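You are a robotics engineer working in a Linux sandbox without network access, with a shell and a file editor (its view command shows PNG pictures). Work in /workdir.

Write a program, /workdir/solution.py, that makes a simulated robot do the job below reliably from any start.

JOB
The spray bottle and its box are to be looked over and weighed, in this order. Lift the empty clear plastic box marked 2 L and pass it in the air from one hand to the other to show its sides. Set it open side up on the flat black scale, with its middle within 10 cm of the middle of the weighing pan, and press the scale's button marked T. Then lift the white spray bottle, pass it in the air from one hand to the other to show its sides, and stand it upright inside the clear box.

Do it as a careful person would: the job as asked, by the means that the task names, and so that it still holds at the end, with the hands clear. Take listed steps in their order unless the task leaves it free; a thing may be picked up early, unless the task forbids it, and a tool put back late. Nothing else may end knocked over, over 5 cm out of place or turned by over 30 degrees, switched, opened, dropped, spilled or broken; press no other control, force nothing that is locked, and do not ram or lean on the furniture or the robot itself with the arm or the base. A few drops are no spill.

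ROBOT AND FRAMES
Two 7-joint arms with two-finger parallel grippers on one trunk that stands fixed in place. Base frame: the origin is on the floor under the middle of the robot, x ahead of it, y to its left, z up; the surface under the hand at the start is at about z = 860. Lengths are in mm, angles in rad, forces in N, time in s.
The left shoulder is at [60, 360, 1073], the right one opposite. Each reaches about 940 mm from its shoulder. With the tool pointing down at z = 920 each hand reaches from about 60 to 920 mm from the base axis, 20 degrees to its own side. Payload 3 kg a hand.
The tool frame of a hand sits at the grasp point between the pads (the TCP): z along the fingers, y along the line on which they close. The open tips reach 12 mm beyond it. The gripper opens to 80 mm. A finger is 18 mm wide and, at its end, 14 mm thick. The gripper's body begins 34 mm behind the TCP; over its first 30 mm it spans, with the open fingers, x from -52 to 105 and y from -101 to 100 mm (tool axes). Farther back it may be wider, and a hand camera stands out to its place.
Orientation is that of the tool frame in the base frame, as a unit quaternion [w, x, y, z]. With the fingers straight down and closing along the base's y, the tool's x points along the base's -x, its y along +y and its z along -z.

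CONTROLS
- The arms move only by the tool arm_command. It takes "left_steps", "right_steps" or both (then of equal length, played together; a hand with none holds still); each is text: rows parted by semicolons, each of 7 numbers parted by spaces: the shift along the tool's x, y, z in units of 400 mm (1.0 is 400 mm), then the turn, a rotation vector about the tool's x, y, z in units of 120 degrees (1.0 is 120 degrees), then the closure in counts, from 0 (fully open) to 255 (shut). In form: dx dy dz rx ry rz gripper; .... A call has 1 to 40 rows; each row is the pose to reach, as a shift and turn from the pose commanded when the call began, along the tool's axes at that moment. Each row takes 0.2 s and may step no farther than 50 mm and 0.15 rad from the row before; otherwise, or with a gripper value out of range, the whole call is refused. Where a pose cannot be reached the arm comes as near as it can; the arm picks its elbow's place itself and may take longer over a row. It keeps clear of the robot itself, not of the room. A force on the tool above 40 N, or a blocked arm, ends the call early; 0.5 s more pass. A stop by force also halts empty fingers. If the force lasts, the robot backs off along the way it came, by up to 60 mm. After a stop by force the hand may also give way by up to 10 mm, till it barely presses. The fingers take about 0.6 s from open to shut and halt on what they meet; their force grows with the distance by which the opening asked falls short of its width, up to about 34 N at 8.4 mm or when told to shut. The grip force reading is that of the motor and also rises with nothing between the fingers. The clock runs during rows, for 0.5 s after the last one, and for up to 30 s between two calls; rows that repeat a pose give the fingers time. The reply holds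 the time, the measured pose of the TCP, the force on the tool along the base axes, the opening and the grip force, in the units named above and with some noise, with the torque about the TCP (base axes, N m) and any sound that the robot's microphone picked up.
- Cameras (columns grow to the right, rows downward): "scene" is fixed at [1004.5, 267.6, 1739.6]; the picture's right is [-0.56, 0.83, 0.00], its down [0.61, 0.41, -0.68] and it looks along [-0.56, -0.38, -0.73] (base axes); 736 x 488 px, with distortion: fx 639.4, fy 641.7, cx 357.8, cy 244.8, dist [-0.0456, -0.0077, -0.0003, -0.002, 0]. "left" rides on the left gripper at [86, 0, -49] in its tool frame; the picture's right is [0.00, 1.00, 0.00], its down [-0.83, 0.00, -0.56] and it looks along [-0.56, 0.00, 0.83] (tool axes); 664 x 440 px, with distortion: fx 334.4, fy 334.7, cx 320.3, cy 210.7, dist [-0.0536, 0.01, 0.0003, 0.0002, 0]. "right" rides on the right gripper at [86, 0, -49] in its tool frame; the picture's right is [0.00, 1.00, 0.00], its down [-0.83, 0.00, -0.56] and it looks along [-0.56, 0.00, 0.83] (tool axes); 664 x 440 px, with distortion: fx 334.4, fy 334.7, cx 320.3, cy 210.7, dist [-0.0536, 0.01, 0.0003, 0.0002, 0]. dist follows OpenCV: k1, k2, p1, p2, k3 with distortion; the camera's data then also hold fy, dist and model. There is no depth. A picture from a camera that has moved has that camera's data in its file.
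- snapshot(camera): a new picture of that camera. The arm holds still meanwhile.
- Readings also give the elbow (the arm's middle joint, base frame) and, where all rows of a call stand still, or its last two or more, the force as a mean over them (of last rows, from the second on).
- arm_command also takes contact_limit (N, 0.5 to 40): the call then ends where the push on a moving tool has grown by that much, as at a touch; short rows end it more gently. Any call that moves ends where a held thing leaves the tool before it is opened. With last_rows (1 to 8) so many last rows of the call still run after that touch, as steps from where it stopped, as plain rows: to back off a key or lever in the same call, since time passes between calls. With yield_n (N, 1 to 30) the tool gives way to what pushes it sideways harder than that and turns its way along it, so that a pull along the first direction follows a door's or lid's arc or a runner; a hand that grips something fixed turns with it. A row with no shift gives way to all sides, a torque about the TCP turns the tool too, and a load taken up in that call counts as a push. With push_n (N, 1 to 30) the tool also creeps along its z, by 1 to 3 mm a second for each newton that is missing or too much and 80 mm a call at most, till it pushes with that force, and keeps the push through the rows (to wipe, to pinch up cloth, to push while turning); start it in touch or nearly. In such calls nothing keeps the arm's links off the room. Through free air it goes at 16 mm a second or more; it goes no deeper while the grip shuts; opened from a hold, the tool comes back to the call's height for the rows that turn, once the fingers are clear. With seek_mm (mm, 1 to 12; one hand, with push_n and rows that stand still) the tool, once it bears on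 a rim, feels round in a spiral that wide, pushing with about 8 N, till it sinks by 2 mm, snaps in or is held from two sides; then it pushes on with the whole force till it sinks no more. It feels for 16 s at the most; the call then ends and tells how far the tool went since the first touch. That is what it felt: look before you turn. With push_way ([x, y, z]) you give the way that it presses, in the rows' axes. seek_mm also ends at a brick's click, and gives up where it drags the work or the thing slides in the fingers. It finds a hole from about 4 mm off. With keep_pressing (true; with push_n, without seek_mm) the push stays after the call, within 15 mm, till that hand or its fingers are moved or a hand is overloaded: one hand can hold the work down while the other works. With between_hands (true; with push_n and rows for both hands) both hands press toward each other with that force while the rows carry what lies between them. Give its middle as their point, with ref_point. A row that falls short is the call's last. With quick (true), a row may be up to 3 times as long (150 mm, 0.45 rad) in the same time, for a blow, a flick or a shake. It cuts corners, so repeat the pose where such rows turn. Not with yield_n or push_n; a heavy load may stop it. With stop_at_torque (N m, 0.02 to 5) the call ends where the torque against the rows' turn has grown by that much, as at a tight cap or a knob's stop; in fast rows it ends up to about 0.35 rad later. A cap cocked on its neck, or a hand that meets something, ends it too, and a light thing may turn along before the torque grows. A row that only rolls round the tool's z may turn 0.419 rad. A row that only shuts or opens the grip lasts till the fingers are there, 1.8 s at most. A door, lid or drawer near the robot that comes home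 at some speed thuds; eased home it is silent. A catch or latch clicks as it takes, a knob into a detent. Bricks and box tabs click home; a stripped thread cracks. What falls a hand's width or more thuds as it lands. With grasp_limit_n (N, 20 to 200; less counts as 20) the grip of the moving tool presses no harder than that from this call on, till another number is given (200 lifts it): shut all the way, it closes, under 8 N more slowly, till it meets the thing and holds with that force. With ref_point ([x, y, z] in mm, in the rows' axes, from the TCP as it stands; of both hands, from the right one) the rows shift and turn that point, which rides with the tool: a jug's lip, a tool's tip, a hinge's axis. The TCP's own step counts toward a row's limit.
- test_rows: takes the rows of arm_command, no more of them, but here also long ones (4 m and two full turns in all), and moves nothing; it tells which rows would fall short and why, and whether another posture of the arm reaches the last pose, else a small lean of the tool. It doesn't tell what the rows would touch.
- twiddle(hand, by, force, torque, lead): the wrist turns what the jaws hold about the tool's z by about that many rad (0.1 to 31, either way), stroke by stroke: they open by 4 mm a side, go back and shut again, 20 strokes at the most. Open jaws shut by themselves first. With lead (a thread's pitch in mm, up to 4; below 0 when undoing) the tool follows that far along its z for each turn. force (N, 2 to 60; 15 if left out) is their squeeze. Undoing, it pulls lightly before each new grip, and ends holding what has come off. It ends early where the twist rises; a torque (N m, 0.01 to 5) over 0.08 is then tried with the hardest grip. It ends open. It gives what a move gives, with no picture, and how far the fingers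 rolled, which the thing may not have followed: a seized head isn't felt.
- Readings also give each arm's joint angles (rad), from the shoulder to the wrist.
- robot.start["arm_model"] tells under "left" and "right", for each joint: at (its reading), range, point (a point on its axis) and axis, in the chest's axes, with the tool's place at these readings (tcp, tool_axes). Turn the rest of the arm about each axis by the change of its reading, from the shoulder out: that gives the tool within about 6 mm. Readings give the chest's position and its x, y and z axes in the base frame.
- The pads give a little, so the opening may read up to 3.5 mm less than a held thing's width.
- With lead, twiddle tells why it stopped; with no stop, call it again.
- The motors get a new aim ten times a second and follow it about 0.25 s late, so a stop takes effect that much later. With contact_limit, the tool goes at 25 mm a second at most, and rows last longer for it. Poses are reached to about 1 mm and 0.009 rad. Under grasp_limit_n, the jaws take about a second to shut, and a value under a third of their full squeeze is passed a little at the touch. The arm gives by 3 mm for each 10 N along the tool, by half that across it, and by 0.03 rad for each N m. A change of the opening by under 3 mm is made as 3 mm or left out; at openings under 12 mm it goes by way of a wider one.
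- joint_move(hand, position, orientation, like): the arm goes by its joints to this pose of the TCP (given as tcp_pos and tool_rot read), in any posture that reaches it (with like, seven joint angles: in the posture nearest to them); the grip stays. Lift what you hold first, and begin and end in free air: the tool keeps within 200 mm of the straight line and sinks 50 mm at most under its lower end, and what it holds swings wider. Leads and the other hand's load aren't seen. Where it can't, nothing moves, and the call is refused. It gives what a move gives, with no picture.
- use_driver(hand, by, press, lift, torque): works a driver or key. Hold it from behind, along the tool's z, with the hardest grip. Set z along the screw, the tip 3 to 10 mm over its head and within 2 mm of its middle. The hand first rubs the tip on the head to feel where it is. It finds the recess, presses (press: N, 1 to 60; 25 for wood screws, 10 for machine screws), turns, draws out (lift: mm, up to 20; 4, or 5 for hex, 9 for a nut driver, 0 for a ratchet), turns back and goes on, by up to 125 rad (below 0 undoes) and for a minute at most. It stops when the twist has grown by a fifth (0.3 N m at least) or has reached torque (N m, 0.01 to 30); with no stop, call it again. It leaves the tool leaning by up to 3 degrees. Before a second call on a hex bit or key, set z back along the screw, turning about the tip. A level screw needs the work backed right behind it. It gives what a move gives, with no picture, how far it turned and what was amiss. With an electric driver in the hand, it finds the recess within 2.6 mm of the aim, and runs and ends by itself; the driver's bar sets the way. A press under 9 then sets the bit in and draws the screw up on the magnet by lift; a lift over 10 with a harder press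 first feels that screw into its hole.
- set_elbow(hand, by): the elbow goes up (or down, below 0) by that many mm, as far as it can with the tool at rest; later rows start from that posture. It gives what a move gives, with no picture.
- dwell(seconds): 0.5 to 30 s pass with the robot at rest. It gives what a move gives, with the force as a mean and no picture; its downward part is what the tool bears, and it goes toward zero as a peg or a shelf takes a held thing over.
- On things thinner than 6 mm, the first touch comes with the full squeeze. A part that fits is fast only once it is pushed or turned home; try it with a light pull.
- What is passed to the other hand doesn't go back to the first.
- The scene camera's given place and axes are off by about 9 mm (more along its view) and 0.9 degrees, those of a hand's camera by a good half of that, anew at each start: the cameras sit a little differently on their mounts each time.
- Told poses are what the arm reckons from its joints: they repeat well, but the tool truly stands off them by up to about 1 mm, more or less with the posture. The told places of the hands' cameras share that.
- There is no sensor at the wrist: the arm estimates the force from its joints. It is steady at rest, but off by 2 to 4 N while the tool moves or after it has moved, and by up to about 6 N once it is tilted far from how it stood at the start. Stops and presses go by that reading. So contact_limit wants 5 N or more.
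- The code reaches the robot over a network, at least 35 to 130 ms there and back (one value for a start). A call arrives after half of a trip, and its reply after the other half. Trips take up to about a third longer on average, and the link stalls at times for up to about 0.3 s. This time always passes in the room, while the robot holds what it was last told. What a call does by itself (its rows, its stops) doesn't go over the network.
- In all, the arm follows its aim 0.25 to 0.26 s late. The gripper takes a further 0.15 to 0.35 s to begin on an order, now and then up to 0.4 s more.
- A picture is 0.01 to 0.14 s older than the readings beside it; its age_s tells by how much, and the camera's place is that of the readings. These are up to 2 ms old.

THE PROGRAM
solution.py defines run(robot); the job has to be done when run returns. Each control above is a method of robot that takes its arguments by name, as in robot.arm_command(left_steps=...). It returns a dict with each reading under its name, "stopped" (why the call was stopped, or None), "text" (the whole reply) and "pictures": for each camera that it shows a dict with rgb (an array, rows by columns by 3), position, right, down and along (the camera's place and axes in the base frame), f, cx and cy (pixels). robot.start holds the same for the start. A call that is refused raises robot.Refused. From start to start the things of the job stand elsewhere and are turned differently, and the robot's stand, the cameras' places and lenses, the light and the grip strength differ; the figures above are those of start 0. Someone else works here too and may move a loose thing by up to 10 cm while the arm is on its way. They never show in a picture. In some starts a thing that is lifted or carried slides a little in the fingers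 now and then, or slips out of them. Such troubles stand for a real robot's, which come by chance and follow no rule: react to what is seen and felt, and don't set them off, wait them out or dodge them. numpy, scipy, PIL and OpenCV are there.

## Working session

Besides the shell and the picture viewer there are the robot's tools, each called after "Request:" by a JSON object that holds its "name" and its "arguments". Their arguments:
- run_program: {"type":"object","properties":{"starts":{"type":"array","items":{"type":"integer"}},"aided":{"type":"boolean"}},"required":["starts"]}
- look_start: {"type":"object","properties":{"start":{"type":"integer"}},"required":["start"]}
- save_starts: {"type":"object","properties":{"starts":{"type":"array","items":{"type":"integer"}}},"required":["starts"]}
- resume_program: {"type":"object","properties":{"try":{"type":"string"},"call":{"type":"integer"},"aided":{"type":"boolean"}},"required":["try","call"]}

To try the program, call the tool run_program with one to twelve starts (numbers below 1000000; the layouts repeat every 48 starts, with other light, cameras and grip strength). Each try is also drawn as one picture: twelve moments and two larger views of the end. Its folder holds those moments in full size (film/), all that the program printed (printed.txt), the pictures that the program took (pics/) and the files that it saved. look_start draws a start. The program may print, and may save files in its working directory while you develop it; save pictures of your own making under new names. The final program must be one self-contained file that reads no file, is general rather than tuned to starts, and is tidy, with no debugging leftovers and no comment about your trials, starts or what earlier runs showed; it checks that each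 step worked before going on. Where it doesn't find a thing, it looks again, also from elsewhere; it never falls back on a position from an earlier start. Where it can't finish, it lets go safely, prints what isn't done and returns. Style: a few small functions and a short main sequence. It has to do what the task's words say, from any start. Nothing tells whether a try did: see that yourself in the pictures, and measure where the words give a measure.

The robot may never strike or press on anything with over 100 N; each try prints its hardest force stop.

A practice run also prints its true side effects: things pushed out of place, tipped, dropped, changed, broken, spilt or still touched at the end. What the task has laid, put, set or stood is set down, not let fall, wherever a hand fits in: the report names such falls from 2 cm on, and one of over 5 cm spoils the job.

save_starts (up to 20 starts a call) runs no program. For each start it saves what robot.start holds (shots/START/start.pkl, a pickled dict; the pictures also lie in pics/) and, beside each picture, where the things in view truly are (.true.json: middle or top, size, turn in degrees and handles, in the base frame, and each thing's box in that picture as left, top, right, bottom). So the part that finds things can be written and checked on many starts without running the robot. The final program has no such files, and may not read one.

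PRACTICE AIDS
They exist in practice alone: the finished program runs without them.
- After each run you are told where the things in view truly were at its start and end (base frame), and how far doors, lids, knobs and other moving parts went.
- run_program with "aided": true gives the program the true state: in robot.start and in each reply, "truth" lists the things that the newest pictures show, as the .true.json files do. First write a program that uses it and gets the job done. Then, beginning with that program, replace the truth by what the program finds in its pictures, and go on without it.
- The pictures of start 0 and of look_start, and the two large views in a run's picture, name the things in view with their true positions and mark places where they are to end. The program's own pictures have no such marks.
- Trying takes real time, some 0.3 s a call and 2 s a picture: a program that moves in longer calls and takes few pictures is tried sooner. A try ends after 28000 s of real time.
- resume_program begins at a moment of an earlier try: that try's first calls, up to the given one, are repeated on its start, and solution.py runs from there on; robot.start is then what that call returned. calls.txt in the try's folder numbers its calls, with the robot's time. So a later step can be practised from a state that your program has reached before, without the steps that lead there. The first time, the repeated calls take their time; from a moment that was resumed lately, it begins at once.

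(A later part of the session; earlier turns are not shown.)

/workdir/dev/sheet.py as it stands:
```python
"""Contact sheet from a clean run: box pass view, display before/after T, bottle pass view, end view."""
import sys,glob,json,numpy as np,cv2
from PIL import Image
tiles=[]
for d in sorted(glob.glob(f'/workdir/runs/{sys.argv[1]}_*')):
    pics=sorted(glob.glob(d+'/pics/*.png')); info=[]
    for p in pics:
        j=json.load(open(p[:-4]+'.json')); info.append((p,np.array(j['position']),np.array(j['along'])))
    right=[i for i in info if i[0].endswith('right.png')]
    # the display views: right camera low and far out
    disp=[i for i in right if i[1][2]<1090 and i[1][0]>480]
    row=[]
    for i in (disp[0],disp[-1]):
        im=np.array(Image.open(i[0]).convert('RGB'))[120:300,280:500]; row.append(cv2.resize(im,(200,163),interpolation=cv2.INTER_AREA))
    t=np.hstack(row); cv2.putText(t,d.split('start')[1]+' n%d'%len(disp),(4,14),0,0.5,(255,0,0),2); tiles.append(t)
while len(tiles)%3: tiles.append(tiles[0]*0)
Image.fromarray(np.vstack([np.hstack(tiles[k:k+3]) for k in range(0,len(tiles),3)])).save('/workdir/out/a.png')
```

Request:
{"name": "run_program", "arguments": {"starts": [347,348,349,350,351,352,353,354,355,356,357,358]}}

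```text
start 347: the program ran to its end; ended at 221 s after 110 calls; force stops 0; side effects: none; picture: runs/083_start347/film.png
truly, at the start (base frame, mm): finished parts box middle [508.0, 112.0, 901.0], turned -89.0 degrees; bench scale pan top [833.0, -150.0, 878.0], turned -90.0 degrees; bench scale tare button middle [729.0, -205.0, 879.0], slid to -0.0 (shut 0.0, open 2.0); spray bottle middle [524.0, -309.0, 995.0], turned 41.0 degrees; tray top [508.0, 112.0, 864.0], turned -89.0 degrees; spray bottle trigger middle [496.0, -333.0, 1085.0], turned to -0.0 degrees (shut 0.0, open 20.0); thick printed peg middle [705.0, 105.0, 875.0], turned -90.0 degrees; printed peg middle [720.0, 155.0, 875.0], turned -90.0 degrees; filament scrap middle [733.0, -278.0, 861.0], turned -60.0 degrees; printed hook middle [731.0, 34.0, 864.0], turned -140.0 degrees; printer file button middle [802.0, -444.0, 889.0], slid to -0.0 (shut 0.0, open 2.0); printer heat button middle [802.0, -476.0, 889.0], slid to -0.0 (shut 0.0, open 2.0); printer print button middle [802.0, -508.0, 889.0], slid to -0.0 (shut 0.0, open 2.0); print head middle [941.0, -451.0, 1080.0], slid to 90.0 (shut 0.0, open 100.0); printed hook middle [801.0, 121.0, 864.0], turned -65.0 degrees; printer power switch middle [801.0, -548.0, 888.0], turned to -11.0 degrees (shut -11.0, open 11.0)
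truly, at the end (base frame, mm): finished parts box middle [838.0, -116.0, 919.0], turned -54.0 degrees; bench scale pan top [833.0, -150.0, 878.0], turned -90.0 degrees; bench scale tare button middle [729.0, -205.0, 879.0], slid to -0.0 (shut 0.0, open 2.0); spray bottle middle [830.0, -99.0, 1017.0], turned 135.0 degrees; tray top [838.0, -116.0, 882.0], turned -54.0 degrees
truly, parts that move: bench scale tare button slides from 0 (shut) to 2 (open) mm: -0 at the start, -0 to 2 on the way, -0 at the end; spray bottle trigger turns from 0 (shut) to 20 (open) degrees: -0 at the start, -0 to -0 on the way, -0 at the end; printer file button slides from 0 (shut) to 2 (open) mm: -0 at the start, -0 to -0 on the way, -0 at the end; printer heat button slides from 0 (shut) to 2 (open) mm: -0 at the start, -0 to -0 on the way, -0 at the end; printer print button slides from 0 (shut) to 2 (open) mm: -0 at the start, -0 to -0 on the way, -0 at the end; print head slides from 0 (shut) to 100 (open) mm: 90 at the start, 90 to 90 on the way, 90 at the end; printer power switch turns from -11 (shut) to 11 (open) degrees: -11 at the start, -11 to -11 on the way, -11 at the end; print bed slides from -32 (shut) to 32 (open) mm: 0 at the start, 0 to 0 on the way, 0 at the end
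Done: the bottle stands in the tared box on the scale.

start 348: the program ran to its end; ended at 238 s after 113 calls; force stops 0; side effects: none; picture: runs/083_start348/film.png
truly, at the start (base frame, mm): finished parts box middle [554.0, 184.0, 901.0], turned -112.0 degrees; bench scale pan top [833.0, -150.0, 878.0], turned -90.0 degrees; bench scale tare button middle [729.0, -205.0, 879.0], slid to -0.0 (shut 0.0, open 2.0); spray bottle middle [573.0, -151.0, 995.0], turned 130.0 degrees; tray top [554.0, 184.0, 864.0], turned -112.0 degrees; spray bottle trigger middle [596.0, -179.0, 1085.0], turned to -0.0 degrees (shut 0.0, open 20.0); filament scrap middle [733.0, -278.0, 861.0], turned -60.0 degrees; printed peg middle [720.0, 155.0, 875.0], turned -90.0 degrees; bench scale middle [815.0, -150.0, 869.0], turned -90.0 degrees; thick printed peg middle [705.0, 105.0, 875.0], turned -90.0 degrees; index card middle [730.0, 285.0, 861.0], turned -94.0 degrees; printer file button middle [802.0, -444.0, 889.0], slid to -0.0 (shut 0.0, open 2.0); print head middle [941.0, -452.0, 1080.0], slid to 90.0 (shut 0.0, open 100.0); printed hook middle [731.0, 34.0, 864.0], turned -140.0 degrees; printer heat button middle [802.0, -476.0, 889.0], slid to -0.0 (shut 0.0, open 2.0); filament scrap middle [909.0, -252.0, 861.0], turned 20.0 degrees
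truly, at the end (base frame, mm): finished parts box middle [840.0, -118.0, 919.0], turned -54.0 degrees; bench scale pan top [833.0, -150.0, 878.0], turned -90.0 degrees; bench scale tare button middle [729.0, -205.0, 879.0], slid to -0.0 (shut 0.0, open 2.0); spray bottle middle [830.0, -104.0, 1017.0], turned 135.0 degrees; tray top [840.0, -118.0, 882.0], turned -54.0 degrees
truly, parts that move: bench scale tare button slides from 0 (shut) to 2 (open) mm: -0 at the start, -0 to 2 on the way, -0 at the end; spray bottle trigger turns from 0 (shut) to 20 (open) degrees: -0 at the start, -0 to -0 on the way, -0 at the end; printer file button slides from 0 (shut) to 2 (open) mm: -0 at the start, -0 to -0 on the way, -0 at the end; print head slides from 0 (shut) to 100 (open) mm: 90 at the start, 90 to 90 on the way, 90 at the end; printer heat button slides from 0 (shut) to 2 (open) mm: -0 at the start, -0 to -0 on the way, -0 at the end; printer print button slides from 0 (shut) to 2 (open) mm: -0 at the start, -0 to -0 on the way, -0 at the end; print bed slides from -32 (shut) to 32 (open) mm: 0 at the start, 0 to 0 on the way, 0 at the end; printer spool turns from 0 (shut) to 360 (open) degrees: -0 at the start, -0 to -0 on the way, -0 at the end
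Done: the bottle stands in the tared box on the scale.

start 349: the program ran to its end; ended at 234 s after 113 calls; force stops 0; side effects: none; picture: runs/083_start349/film.png
truly, at the start (base frame, mm): finished parts box middle [500.0, 298.0, 901.0], turned 110.0 degrees; bench scale pan top [783.0, -150.0, 878.0], turned -90.0 degrees; bench scale tare button middle [679.0, -205.0, 879.0], slid to -0.0 (shut 0.0, open 2.0); spray bottle middle [508.0, -255.0, 995.0], turned -113.0 degrees; tray top [500.0, 298.0, 864.0], turned 110.0 degrees; spray bottle trigger middle [522.0, -221.0, 1085.0], turned to -0.0 degrees (shut 0.0, open 20.0); filament scrap middle [683.0, -278.0, 861.0], turned -60.0 degrees; bench scale middle [765.0, -150.0, 869.0], turned -90.0 degrees; printed peg middle [670.0, 155.0, 875.0], turned -90.0 degrees; print head middle [891.0, -451.0, 1080.0], slid to 90.0 (shut 0.0, open 100.0); index card middle [680.0, 285.0, 861.0], turned -94.0 degrees; thick printed peg middle [655.0, 105.0, 875.0], turned -90.0 degrees; printer file button middle [752.0, -444.0, 889.0], slid to -0.0 (shut 0.0, open 2.0); printer spool middle [958.0, -450.0, 1138.0], turned to -0.0 degrees (shut 0.0, open 360.0); filament scrap middle [859.0, -252.0, 861.0], turned 20.0 degrees; printer heat button middle [752.0, -476.0, 889.0], slid to -0.0 (shut 0.0, open 2.0)
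truly, at the end (base frame, mm): finished parts box middle [789.0, -117.0, 919.0], turned 126.0 degrees; bench scale pan top [783.0, -150.0, 878.0], turned -90.0 degrees; bench scale tare button middle [679.0, -205.0, 879.0], slid to -0.0 (shut 0.0, open 2.0); spray bottle middle [779.0, -100.0, 1017.0], turned 134.0 degrees; tray top [789.0, -117.0, 882.0], turned 126.0 degrees
truly, parts that move: bench scale tare button slides from 0 (shut) to 2 (open) mm: -0 at the start, -0 to 2 on the way, -0 at the end; spray bottle trigger turns from 0 (shut) to 20 (open) degrees: -0 at the start, -0 to -0 on the way, -0 at the end; print head slides from 0 (shut) to 100 (open) mm: 90 at the start, 90 to 90 on the way, 90 at the end; printer file button slides from 0 (shut) to 2 (open) mm: -0 at the start, -0 to -0 on the way, -0 at the end; printer spool turns from 0 (shut) to 360 (open) degrees: -0 at the start, -0 to -0 on the way, -0 at the end; printer heat button slides from 0 (shut) to 2 (open) mm: -0 at the start, -0 to -0 on the way, -0 at the end; print bed slides from -32 (shut) to 32 (open) mm: 0 at the start, 0 to 0 on the way, 0 at the end; printer carriage slides from -55 (shut) to 30 (open) mm: 0 at the start, 0 to 0 on the way, 0 at the end
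Done: the bottle stands in the tared box on the scale.

start 350: the program ran to its end; ended at 230 s after 111 calls; force stops 0; side effects: none; picture: runs/083_start350/film.png
truly, at the start (base frame, mm): finished parts box middle [444.0, 173.0, 901.0], turned -97.0 degrees; bench scale pan top [733.0, -150.0, 878.0], turned -90.0 degrees; bench scale tare button middle [629.0, -205.0, 879.0], slid to -0.0 (shut 0.0, open 2.0); spray bottle middle [378.0, -206.0, 995.0], turned 87.0 degrees; tray top [444.0, 173.0, 864.0], turned -97.0 degrees; spray bottle trigger middle [376.0, -243.0, 1085.0], turned to -0.0 degrees (shut 0.0, open 20.0); filament scrap middle [633.0, -278.0, 861.0], turned -60.0 degrees; print head middle [841.0, -451.0, 1080.0], slid to 90.0 (shut 0.0, open 100.0); printer file button middle [702.0, -444.0, 889.0], slid to -0.0 (shut 0.0, open 2.0); printer heat button middle [702.0, -476.0, 889.0], slid to -0.0 (shut 0.0, open 2.0); printer print button middle [702.0, -508.0, 889.0], slid to -0.0 (shut 0.0, open 2.0); printer spool middle [908.0, -450.0, 1138.0], turned to -0.0 degrees (shut 0.0, open 360.0); bench scale middle [715.0, -150.0, 869.0], turned -90.0 degrees; print bed middle [820.0, -450.0, 933.0], slid to 0.0 (shut -32.0, open 32.0); printed peg middle [620.0, 155.0, 875.0], turned -90.0 degrees; thick printed peg middle [605.0, 105.0, 875.0], turned -90.0 degrees
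truly, at the end (base frame, mm): finished parts box middle [739.0, -121.0, 919.0], turned -54.0 degrees; bench scale pan top [733.0, -150.0, 878.0], turned -90.0 degrees; bench scale tare button middle [629.0, -205.0, 879.0], slid to -0.0 (shut 0.0, open 2.0); spray bottle middle [730.0, -107.0, 1017.0], turned 134.0 degrees; tray top [739.0, -121.0, 882.0], turned -54.0 degrees; spray bottle trigger middle [756.0, -134.0, 1107.0], turned to -0.0 degrees (shut 0.0, open 20.0)
truly, parts that move: bench scale tare button slides from 0 (shut) to 2 (open) mm: -0 at the start, -0 to 2 on the way, -0 at the end; spray bottle trigger turns from 0 (shut) to 20 (open) degrees: -0 at the start, -0 to -0 on the way, -0 at the end; print head slides from 0 (shut) to 100 (open) mm: 90 at the start, 90 to 90 on the way, 90 at the end; printer file button slides from 0 (shut) to 2 (open) mm: -0 at the start, -0 to -0 on the way, -0 at the end; printer heat button slides from 0 (shut) to 2 (open) mm: -0 at the start, -0 to -0 on the way, -0 at the end; printer print button slides from 0 (shut) to 2 (open) mm: -0 at the start, -0 to -0 on the way, -0 at the end; printer spool turns from 0 (shut) to 360 (open) degrees: -0 at the start, -0 to -0 on the way, -0 at the end; print bed slides from -32 (shut) to 32 (open) mm: 0 at the start, 0 to 0 on the way, 0 at the end
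Done: the bottle stands in the tared box on the scale.

start 351: the program ran to its end; ended at 239 s after 109 calls; force stops 0; side effects: none; picture: runs/083_start351/film.png
truly, at the start (base frame, mm): finished parts box middle [543.0, 239.0, 901.0], turned -64.0 degrees; bench scale pan top [833.0, -200.0, 878.0], turned -90.0 degrees; bench scale tare button middle [729.0, -255.0, 879.0], slid to -0.0 (shut 0.0, open 2.0); spray bottle middle [614.0, -271.0, 995.0], turned 88.0 degrees; tray top [543.0, 239.0, 864.0], turned -64.0 degrees; spray bottle trigger middle [613.0, -308.0, 1085.0], turned to -0.0 degrees (shut 0.0, open 20.0); thick printed peg middle [705.0, 55.0, 875.0], turned -90.0 degrees; printed peg middle [720.0, 105.0, 875.0], turned -90.0 degrees; filament scrap middle [733.0, -328.0, 861.0], turned -60.0 degrees; printed hook middle [731.0, -16.0, 864.0], turned -140.0 degrees; index card middle [730.0, 235.0, 861.0], turned -94.0 degrees; bench scale middle [815.0, -200.0, 869.0], turned -90.0 degrees
truly, at the end (base frame, mm): finished parts box middle [839.0, -165.0, 919.0], turned -54.0 degrees; bench scale pan top [833.0, -200.0, 878.0], turned -90.0 degrees; bench scale tare button middle [729.0, -255.0, 879.0], slid to -0.0 (shut 0.0, open 2.0); spray bottle middle [829.0, -149.0, 1017.0], turned 134.0 degrees; tray top [839.0, -165.0, 882.0], turned -54.0 degrees
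truly, parts that move: bench scale tare button slides from 0 (shut) to 2 (open) mm: -0 at the start, -0 to 2 on the way, -0 at the end; spray bottle trigger turns from 0 (shut) to 20 (open) degrees: -0 at the start, -0 to -0 on the way, -0 at the end; print head slides from 0 (shut) to 100 (open) mm: 90 at the start, 90 to 90 on the way, 90 at the end; print bed slides from -32 (shut) to 32 (open) mm: 0 at the start, 0 to 0 on the way, 0 at the end; printer carriage slides from -55 (shut) to 30 (open) mm: 0 at the start, 0 to 0 on the way, 0 at the end; printer spool turns from 0 (shut) to 360 (open) degrees: -0 at the start, -0 to -0 on the way, -0 at the end; printer power switch turns from -11 (shut) to 11 (open) degrees: -11 at the start, -11 to -11 on the way, -11 at the end; printer print button slides from 0 (shut) to 2 (open) mm: -0 at the start, -0 to -0 on the way, -0 at the end
Done: the bottle stands in the tared box on the scale.

start 352: the program ran to its end; ended at 227 s after 110 calls; force stops 0; side effects: none; picture: runs/083_start352/film.png
truly, at the start (base frame, mm): finished parts box middle [447.0, 257.0, 901.0], turned 171.0 degrees; bench scale pan top [733.0, -150.0, 878.0], turned -90.0 degrees; bench scale tare button middle [629.0, -205.0, 879.0], slid to -0.0 (shut 0.0, open 2.0); spray bottle middle [547.0, -109.0, 995.0], turned 85.0 degrees; tray top [447.0, 257.0, 864.0], turned 171.0 degrees; spray bottle trigger middle [543.0, -145.0, 1085.0], turned to -0.0 degrees (shut 0.0, open 20.0); filament scrap middle [633.0, -278.0, 861.0], turned -60.0 degrees; bench scale middle [715.0, -150.0, 869.0], turned -90.0 degrees; index card middle [630.0, 285.0, 861.0], turned -94.0 degrees; printed peg middle [620.0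, 155.0, 875.0], turned -90.0 degrees; printed hook middle [631.0, 34.0, 864.0], turned -140.0 degrees; printed base plate middle [735.0, 265.0, 866.0], turned -86.0 degrees; thick printed peg middle [605.0, 105.0, 875.0], turned -90.0 degrees; printed test cube middle [710.0, 15.0, 870.0], turned -75.0 degrees; printed hook middle [701.0, 121.0, 864.0], turned -65.0 degrees; index card middle [635.0, 435.0, 861.0], turned -87.0 degrees
truly, at the end (base frame, mm): finished parts box middle [740.0, -116.0, 919.0], turned -54.0 degrees; bench scale pan top [733.0, -150.0, 878.0], turned -90.0 degrees; bench scale tare button middle [629.0, -205.0, 879.0], slid to -0.0 (shut 0.0, open 2.0); spray bottle middle [728.0, -100.0, 1017.0], turned 134.0 degrees; tray top [740.0, -116.0, 882.0], turned -54.0 degrees; spray bottle trigger middle [754.0, -127.0, 1107.0], turned to -0.0 degrees (shut 0.0, open 20.0)
truly, parts that move: bench scale tare button slides from 0 (shut) to 2 (open) mm: -0 at the start, -0 to 2 on the way, -0 at the end; spray bottle trigger turns from 0 (shut) to 20 (open) degrees: -0 at the start, -0 to -0 on the way, -0 at the end; print head slides from 0 (shut) to 100 (open) mm: 90 at the start, 90 to 90 on the way, 90 at the end; printer file button slides from 0 (shut) to 2 (open) mm: -0 at the start, -0 to -0 on the way, -0 at the end; printer spool turns from 0 (shut) to 360 (open) degrees: -0 at the start, -0 to -0 on the way, -0 at the end; printer power switch turns from -11 (shut) to 11 (open) degrees: -11 at the start, -11 to -11 on the way, -11 at the end; print bed slides from -32 (shut) to 32 (open) mm: 0 at the start, 0 to 0 on the way, 0 at the end; printer carriage slides from -55 (shut) to 30 (open) mm: 0 at the start, 0 to 0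 on the way, 0 at the end
Done: the bottle stands in the tared box on the scale.

start 353: the program ran to its end; ended at 313 s after 142 calls; force stops 0; side effects: none; picture: runs/083_start353/film.png
truly, at the start (base frame, mm): finished parts box middle [564.0, 198.0, 901.0], turned -102.0 degrees; bench scale pan top [833.0, -150.0, 878.0], turned -90.0 degrees; bench scale tare button middle [729.0, -205.0, 879.0], slid to -0.0 (shut 0.0, open 2.0); spray bottle middle [525.0, -319.0, 995.0], turned -39.0 degrees; tray top [564.0, 198.0, 864.0], turned -102.0 degrees; spray bottle trigger middle [496.0, -296.0, 1085.0], turned to -0.0 degrees (shut 0.0, open 20.0); thick printed peg middle [705.0, 105.0, 875.0], turned -90.0 degrees; printed peg middle [720.0, 155.0, 875.0], turned -90.0 degrees; printed hook middle [731.0, 34.0, 864.0], turned -140.0 degrees; index card middle [730.0, 285.0, 861.0], turned -94.0 degrees; printed hook middle [801.0, 121.0, 864.0], turned -65.0 degrees; printed test cube middle [810.0, 15.0, 870.0], turned -75.0 degrees; printed base plate middle [835.0, 265.0, 866.0], turned -86.0 degrees; filament scrap middle [733.0, -278.0, 861.0], turned -60.0 degrees
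truly, at the end (base frame, mm): finished parts box middle [838.0, -116.0, 919.0], turned -54.0 degrees; bench scale pan top [833.0, -150.0, 878.0], turned -90.0 degrees; bench scale tare button middle [729.0, -205.0, 879.0], slid to -0.0 (shut 0.0, open 2.0); spray bottle middle [826.0, -99.0, 1017.0], turned 134.0 degrees; tray top [838.0, -116.0, 882.0], turned -54.0 degrees
truly, parts that move: bench scale tare button slides from 0 (shut) to 2 (open) mm: -0 at the start, -0 to 2 on the way, -0 at the end; spray bottle trigger turns from 0 (shut) to 20 (open) degrees: -0 at the start, -0 to -0 on the way, -0 at the end; print bed slides from -32 (shut) to 32 (open) mm: 0 at the start, 0 to 0 on the way, 0 at the end; printer carriage slides from -55 (shut) to 30 (open) mm: 0 at the start, 0 to 0 on the way, 0 at the end; printer file button slides from 0 (shut) to 2 (open) mm: -0 at the start, -0 to -0 on the way, -0 at the end; printer heat button slides from 0 (shut) to 2 (open) mm: -0 at the start, -0 to -0 on the way, -0 at the end; print head slides from 0 (shut) to 100 (open) mm: 90 at the start, 90 to 90 on the way, 90 at the end; printer print button slides from 0 (shut) to 2 (open) mm: -0 at the start, -0 to -0 on the way, -0 at the end
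Trouble while trying to set the box on the scale: the box hangs askew in the right hand
Done: the bottle stands in the tared box on the scale.

start 354: the program ran to its end; ended at 250 s after 120 calls; force stops 0; side effects: none; picture: runs/083_start354/film.png
truly, at the start (base frame, mm): finished parts box middle [516.0, 159.0, 901.0], turned 94.0 degrees; bench scale pan top [833.0, -150.0, 878.0], turned -90.0 degrees; bench scale tare button middle [729.0, -205.0, 879.0], slid to -0.0 (shut 0.0, open 2.0); spray bottle middle [472.0, -276.0, 995.0], turned 144.0 degrees; tray top [516.0, 159.0, 864.0], turned 94.0 degrees; spray bottle trigger middle [502.0, -298.0, 1085.0], turned to -0.0 degrees (shut 0.0, open 20.0); thick printed peg middle [705.0, 105.0, 875.0], turned -90.0 degrees; printed peg middle [720.0, 155.0, 875.0], turned -90.0 degrees; printed hook middle [731.0, 34.0, 864.0], turned -140.0 degrees; printed hook middle [801.0, 121.0, 864.0], turned -65.0 degrees; index card middle [730.0, 285.0, 861.0], turned -94.0 degrees; printed test cube middle [810.0, 15.0, 870.0], turned -75.0 degrees; printed base plate middle [835.0, 265.0, 866.0], turned -86.0 degrees; filament scrap middle [733.0, -278.0, 861.0], turned -60.0 degrees; washer middle [955.0, 45.0, 875.0], turned -90.0 degrees; index card middle [735.0, 435.0, 861.0], turned -87.0 degrees
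truly, at the end (base frame, mm): finished parts box middle [839.0, -116.0, 919.0], turned 126.0 degrees; bench scale pan top [833.0, -150.0, 878.0], turned -90.0 degrees; bench scale tare button middle [729.0, -205.0, 879.0], slid to -0.0 (shut 0.0, open 2.0); spray bottle middle [830.0, -101.0, 1017.0], turned 134.0 degrees; tray top [839.0, -116.0, 882.0], turned 126.0 degrees
truly, parts that move: bench scale tare button slides from 0 (shut) to 2 (open) mm: -0 at the start, -0 to 2 on the way, -0 at the end; spray bottle trigger turns from 0 (shut) to 20 (open) degrees: -0 at the start, -0 to -0 on the way, -0 at the end; printer file button slides from 0 (shut) to 2 (open) mm: -0 at the start, -0 to -0 on the way, -0 at the end; printer heat button slides from 0 (shut) to 2 (open) mm: -0 at the start, -0 to -0 on the way, -0 at the end; print bed slides from -32 (shut) to 32 (open) mm: 0 at the start, 0 to 0 on the way, 0 at the end; print head slides from 0 (shut) to 100 (open) mm: 90 at the start, 90 to 90 on the way, 90 at the end; printer power switch turns from -11 (shut) to 11 (open) degrees: -11 at the start, -11 to -11 on the way, -11 at the end; printer print button slides from 0 (shut) to 2 (open) mm: -0 at the start, -0 to -0 on the way, -0 at the end
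Done: the bottle stands in the tared box on the scale.

start 355: the program ran to its end; ended at 232 s after 112 calls; force stops 0; side effects: none; picture: runs/083_start355/film.png
truly, at the start (base frame, mm): finished parts box middle [442.0, 111.0, 901.0], turned 62.0 degrees; bench scale pan top [733.0, -150.0, 878.0], turned -90.0 degrees; bench scale tare button middle [629.0, -205.0, 879.0], slid to -0.0 (shut 0.0, open 2.0); spray bottle middle [371.0, -162.0, 995.0], turned -27.0 degrees; tray top [442.0, 111.0, 864.0], turned 62.0 degrees; print head middle [841.0, -452.0, 1080.0], slid to 90.0 (shut 0.0, open 100.0); filament scrap middle [633.0, -278.0, 861.0], turned -60.0 degrees; printer file button middle [702.0, -444.0, 889.0], slid to -0.0 (shut 0.0, open 2.0); spray bottle trigger middle [338.0, -145.0, 1085.0], turned to -0.0 degrees (shut 0.0, open 20.0); printer spool middle [908.0, -450.0, 1138.0], turned to -0.0 degrees (shut 0.0, open 360.0); printer heat button middle [702.0, -476.0, 889.0], slid to -0.0 (shut 0.0, open 2.0); print bed middle [820.0, -450.0, 933.0], slid to 0.0 (shut -32.0, open 32.0); bench scale middle [715.0, -150.0, 869.0], turned -90.0 degrees; printer print button middle [702.0, -508.0, 889.0], slid to -0.0 (shut 0.0, open 2.0); small filament printer middle [829.0, -450.0, 1030.0], turned -90.0 degrees; printer carriage middle [840.0, -433.0, 923.0], slid to 0.0 (shut -55.0, open 30.0)
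truly, at the end (base frame, mm): finished parts box middle [740.0, -120.0, 919.0], turned 126.0 degrees; bench scale pan top [733.0, -150.0, 878.0], turned -90.0 degrees; bench scale tare button middle [629.0, -205.0, 879.0], slid to -0.0 (shut 0.0, open 2.0); spray bottle middle [726.0, -104.0, 1017.0], turned 134.0 degrees; tray top [740.0, -120.0, 882.0], turned 126.0 degrees; spray bottle trigger middle [751.0, -131.0, 1107.0], turned to -0.0 degrees (shut 0.0, open 20.0)
truly, parts that move: bench scale tare button slides from 0 (shut) to 2 (open) mm: -0 at the start, -0 to 2 on the way, -0 at the end; print head slides from 0 (shut) to 100 (open) mm: 90 at the start, 90 to 90 on the way, 90 at the end; printer file button slides from 0 (shut) to 2 (open) mm: -0 at the start, -0 to -0 on the way, -0 at the end; spray bottle trigger turns from 0 (shut) to 20 (open) degrees: -0 at the start, -0 to -0 on the way, -0 at the end; printer spool turns from 0 (shut) to 360 (open) degrees: -0 at the start, -0 to -0 on the way, -0 at the end; printer heat button slides from 0 (shut) to 2 (open) mm: -0 at the start, -0 to -0 on the way, -0 at the end; print bed slides from -32 (shut) to 32 (open) mm: 0 at the start, 0 to 0 on the way, 0 at the end; printer print button slides from 0 (shut) to 2 (open) mm: -0 at the start, -0 to -0 on the way, -0 at the end
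Done: the bottle stands in the tared box on the scale.

start 356: the program ran to its end; ended at 253 s after 121 calls; force stops 0; side effects: none; picture: runs/083_start356/film.png
truly, at the start (base frame, mm): finished parts box middle [486.0, 148.0, 901.0], turned -163.0 degrees; bench scale pan top [783.0, -200.0, 878.0], turned -90.0 degrees; bench scale tare button middle [679.0, -255.0, 879.0], slid to -0.0 (shut 0.0, open 2.0); spray bottle middle [523.0, -235.0, 995.0], turned 160.0 degrees; tray top [486.0, 148.0, 864.0], turned -163.0 degrees; spray bottle trigger middle [558.0, -247.0, 1085.0], turned to -0.0 degrees (shut 0.0, open 20.0); printed peg middle [670.0, 105.0, 875.0], turned -90.0 degrees; thick printed peg middle [655.0, 55.0, 875.0], turned -90.0 degrees; index card middle [680.0, 235.0, 861.0], turned -94.0 degrees; printed hook middle [751.0, 71.0, 864.0], turned -65.0 degrees; printed base plate middle [785.0, 215.0, 866.0], turned -86.0 degrees; printed hook middle [681.0, -16.0, 864.0], turned -140.0 degrees; printed test cube middle [760.0, -35.0, 870.0], turned -75.0 degrees; index card middle [685.0, 385.0, 861.0], turned -87.0 degrees; filament scrap middle [683.0, -328.0, 861.0], turned -60.0 degrees; mug middle [950.0, 190.0, 907.0], turned -60.0 degrees
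truly, at the end (base frame, mm): finished parts box middle [787.0, -167.0, 919.0], turned -55.0 degrees; bench scale pan top [783.0, -200.0, 878.0], turned -90.0 degrees; bench scale tare button middle [679.0, -255.0, 879.0], slid to -0.0 (shut 0.0, open 2.0); spray bottle middle [777.0, -153.0, 1017.0], turned 133.0 degrees; tray top [787.0, -167.0, 882.0], turned -55.0 degrees
truly, parts that move: bench scale tare button slides from 0 (shut) to 2 (open) mm: -0 at the start, -0 to 2 on the way, -0 at the end; spray bottle trigger turns from 0 (shut) to 20 (open) degrees: -0 at the start, -0 to -0 on the way, -0 at the end; print head slides from 0 (shut) to 100 (open) mm: 90 at the start, 90 to 90 on the way, 90 at the end; printer spool turns from 0 (shut) to 360 (open) degrees: -0 at the start, -0 to -0 on the way, -0 at the end; printer file button slides from 0 (shut) to 2 (open) mm: -0 at the start, -0 to -0 on the way, -0 at the end; printer heat button slides from 0 (shut) to 2 (open) mm: -0 at the start, -0 to -0 on the way, -0 at the end; printer print button slides from 0 (shut) to 2 (open) mm: -0 at the start, -0 to -0 on the way, -0 at the end; printer power switch turns from -11 (shut) to 11 (open) degrees: -11 at the start, -11 to -11 on the way, -11 at the end
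Done: the bottle stands in the tared box on the scale.

start 357: the program ran to its end; ended at 232 s after 113 calls; force stops 0; side effects: none; picture: runs/083_start357/film.png
truly, at the start (base frame, mm): finished parts box middle [464.0, 47.0, 901.0], turned -82.0 degrees; bench scale pan top [783.0, -150.0, 878.0], turned -90.0 degrees; bench scale tare button middle [679.0, -205.0, 879.0], slid to -0.0 (shut 0.0, open 2.0); spray bottle middle [582.0, -264.0, 995.0], turned -125.0 degrees; tray top [464.0, 47.0, 864.0], turned -82.0 degrees; spray bottle trigger middle [603.0, -234.0, 1085.0], turned to -0.0 degrees (shut 0.0, open 20.0); printed peg middle [670.0, 155.0, 875.0], turned -90.0 degrees; thick printed peg middle [655.0, 105.0, 875.0], turned -90.0 degrees; index card middle [680.0, 285.0, 861.0], turned -94.0 degrees; printed hook middle [751.0, 121.0, 864.0], turned -65.0 degrees; printed hook middle [681.0, 34.0, 864.0], turned -140.0 degrees; printed base plate middle [785.0, 265.0, 866.0], turned -86.0 degrees; printed test cube middle [760.0, 15.0, 870.0], turned -75.0 degrees; index card middle [685.0, 435.0, 861.0], turned -87.0 degrees; filament scrap middle [683.0, -278.0, 861.0], turned -60.0 degrees; index card middle [790.0, 430.0, 861.0], turned -97.0 degrees
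truly, at the end (base frame, mm): finished parts box middle [788.0, -118.0, 919.0], turned -54.0 degrees; bench scale pan top [783.0, -150.0, 878.0], turned -90.0 degrees; bench scale tare button middle [679.0, -205.0, 879.0], slid to -0.0 (shut 0.0, open 2.0); spray bottle middle [777.0, -103.0, 1017.0], turned 134.0 degrees; tray top [788.0, -118.0, 882.0], turned -54.0 degrees
truly, parts that move: bench scale tare button slides from 0 (shut) to 2 (open) mm: -0 at the start, -0 to 2 on the way, -0 at the end; spray bottle trigger turns from 0 (shut) to 20 (open) degrees: -0 at the start, -0 to -0 on the way, -0 at the end; printer file button slides from 0 (shut) to 2 (open) mm: -0 at the start, -0 to -0 on the way, -0 at the end; printer heat button slides from 0 (shut) to 2 (open) mm: -0 at the start, -0 to -0 on the way, -0 at the end; print head slides from 0 (shut) to 100 (open) mm: 90 at the start, 90 to 90 on the way, 90 at the end; printer spool turns from 0 (shut) to 360 (open) degrees: -0 at the start, -0 to -0 on the way, -0 at the end; printer print button slides from 0 (shut) to 2 (open) mm: -0 at the start, -0 to -0 on the way, -0 at the end; print bed slides from -32 (shut) to 32 (open) mm: 0 at the start, 0 to 0 on the way, 0 at the end
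Done: the bottle stands in the tared box on the scale.

start 358: the program ran to its end; ended at 239 s after 110 calls; force stops 0; side effects: none; picture: runs/083_start358/film.png
truly, at the start (base frame, mm): finished parts box middle [507.0, 375.0, 901.0], turned 85.0 degrees; bench scale pan top [783.0, -100.0, 878.0], turned -90.0 degrees; bench scale tare button middle [679.0, -155.0, 879.0], slid to -0.0 (shut 0.0, open 2.0); spray bottle middle [575.0, -156.0, 995.0], turned -48.0 degrees; tray top [507.0, 375.0, 864.0], turned 85.0 degrees; spray bottle trigger middle [551.0, -129.0, 1085.0], turned to -0.0 degrees (shut 0.0, open 20.0); filament scrap middle [683.0, -228.0, 861.0], turned -60.0 degrees; bench scale middle [765.0, -100.0, 869.0], turned -90.0 degrees; printed peg middle [670.0, 205.0, 875.0], turned -90.0 degrees; index card middle [680.0, 335.0, 861.0], turned -94.0 degrees; printed hook middle [681.0, 84.0, 864.0], turned -140.0 degrees; thick printed peg middle [655.0, 155.0, 875.0], turned -90.0 degrees; printer file button middle [752.0, -394.0, 889.0], slid to -0.0 (shut 0.0, open 2.0); printer heat button middle [752.0, -426.0, 889.0], slid to -0.0 (shut 0.0, open 2.0); printed test cube middle [760.0, 65.0, 870.0], turned -75.0 degrees
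truly, at the end (base frame, mm): finished parts box middle [788.0, -67.0, 919.0], turned 126.0 degrees; bench scale pan top [783.0, -100.0, 878.0], turned -90.0 degrees; bench scale tare button middle [679.0, -155.0, 879.0], slid to -0.0 (shut 0.0, open 2.0); spray bottle middle [777.0, -51.0, 1017.0], turned 134.0 degrees; tray top [788.0, -67.0, 882.0], turned 126.0 degrees
truly, parts that move: bench scale tare button slides from 0 (shut) to 2 (open) mm: -0 at the start, -0 to 2 on the way, -0 at the end; spray bottle trigger turns from 0 (shut) to 20 (open) degrees: -0 at the start, -0 to -0 on the way, -0 at the end; printer file button slides from 0 (shut) to 2 (open) mm: -0 at the start, -0 to -0 on the way, -0 at the end; printer heat button slides from 0 (shut) to 2 (open) mm: -0 at the start, -0 to -0 on the way, -0 at the end; print head slides from 0 (shut) to 100 (open) mm: 90 at the start, 90 to 90 on the way, 90 at the end; printer spool turns from 0 (shut) to 360 (open) degrees: -0 at the start, -0 to -0 on the way, -0 at the end; print bed slides from -32 (shut) to 32 (open) mm: 0 at the start, 0 to 0 on the way, 0 at the end; printer carriage slides from -55 (shut) to 30 (open) mm: 0 at the start, 0 to 0 on the way, 0 at the end
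Done: the bottle stands in the tared box on the scale.
```

```bash
cd /workdir && python3 dev/sheet.py 083 && cp out/a.png out/s083.png
```

```text
(no output)
```

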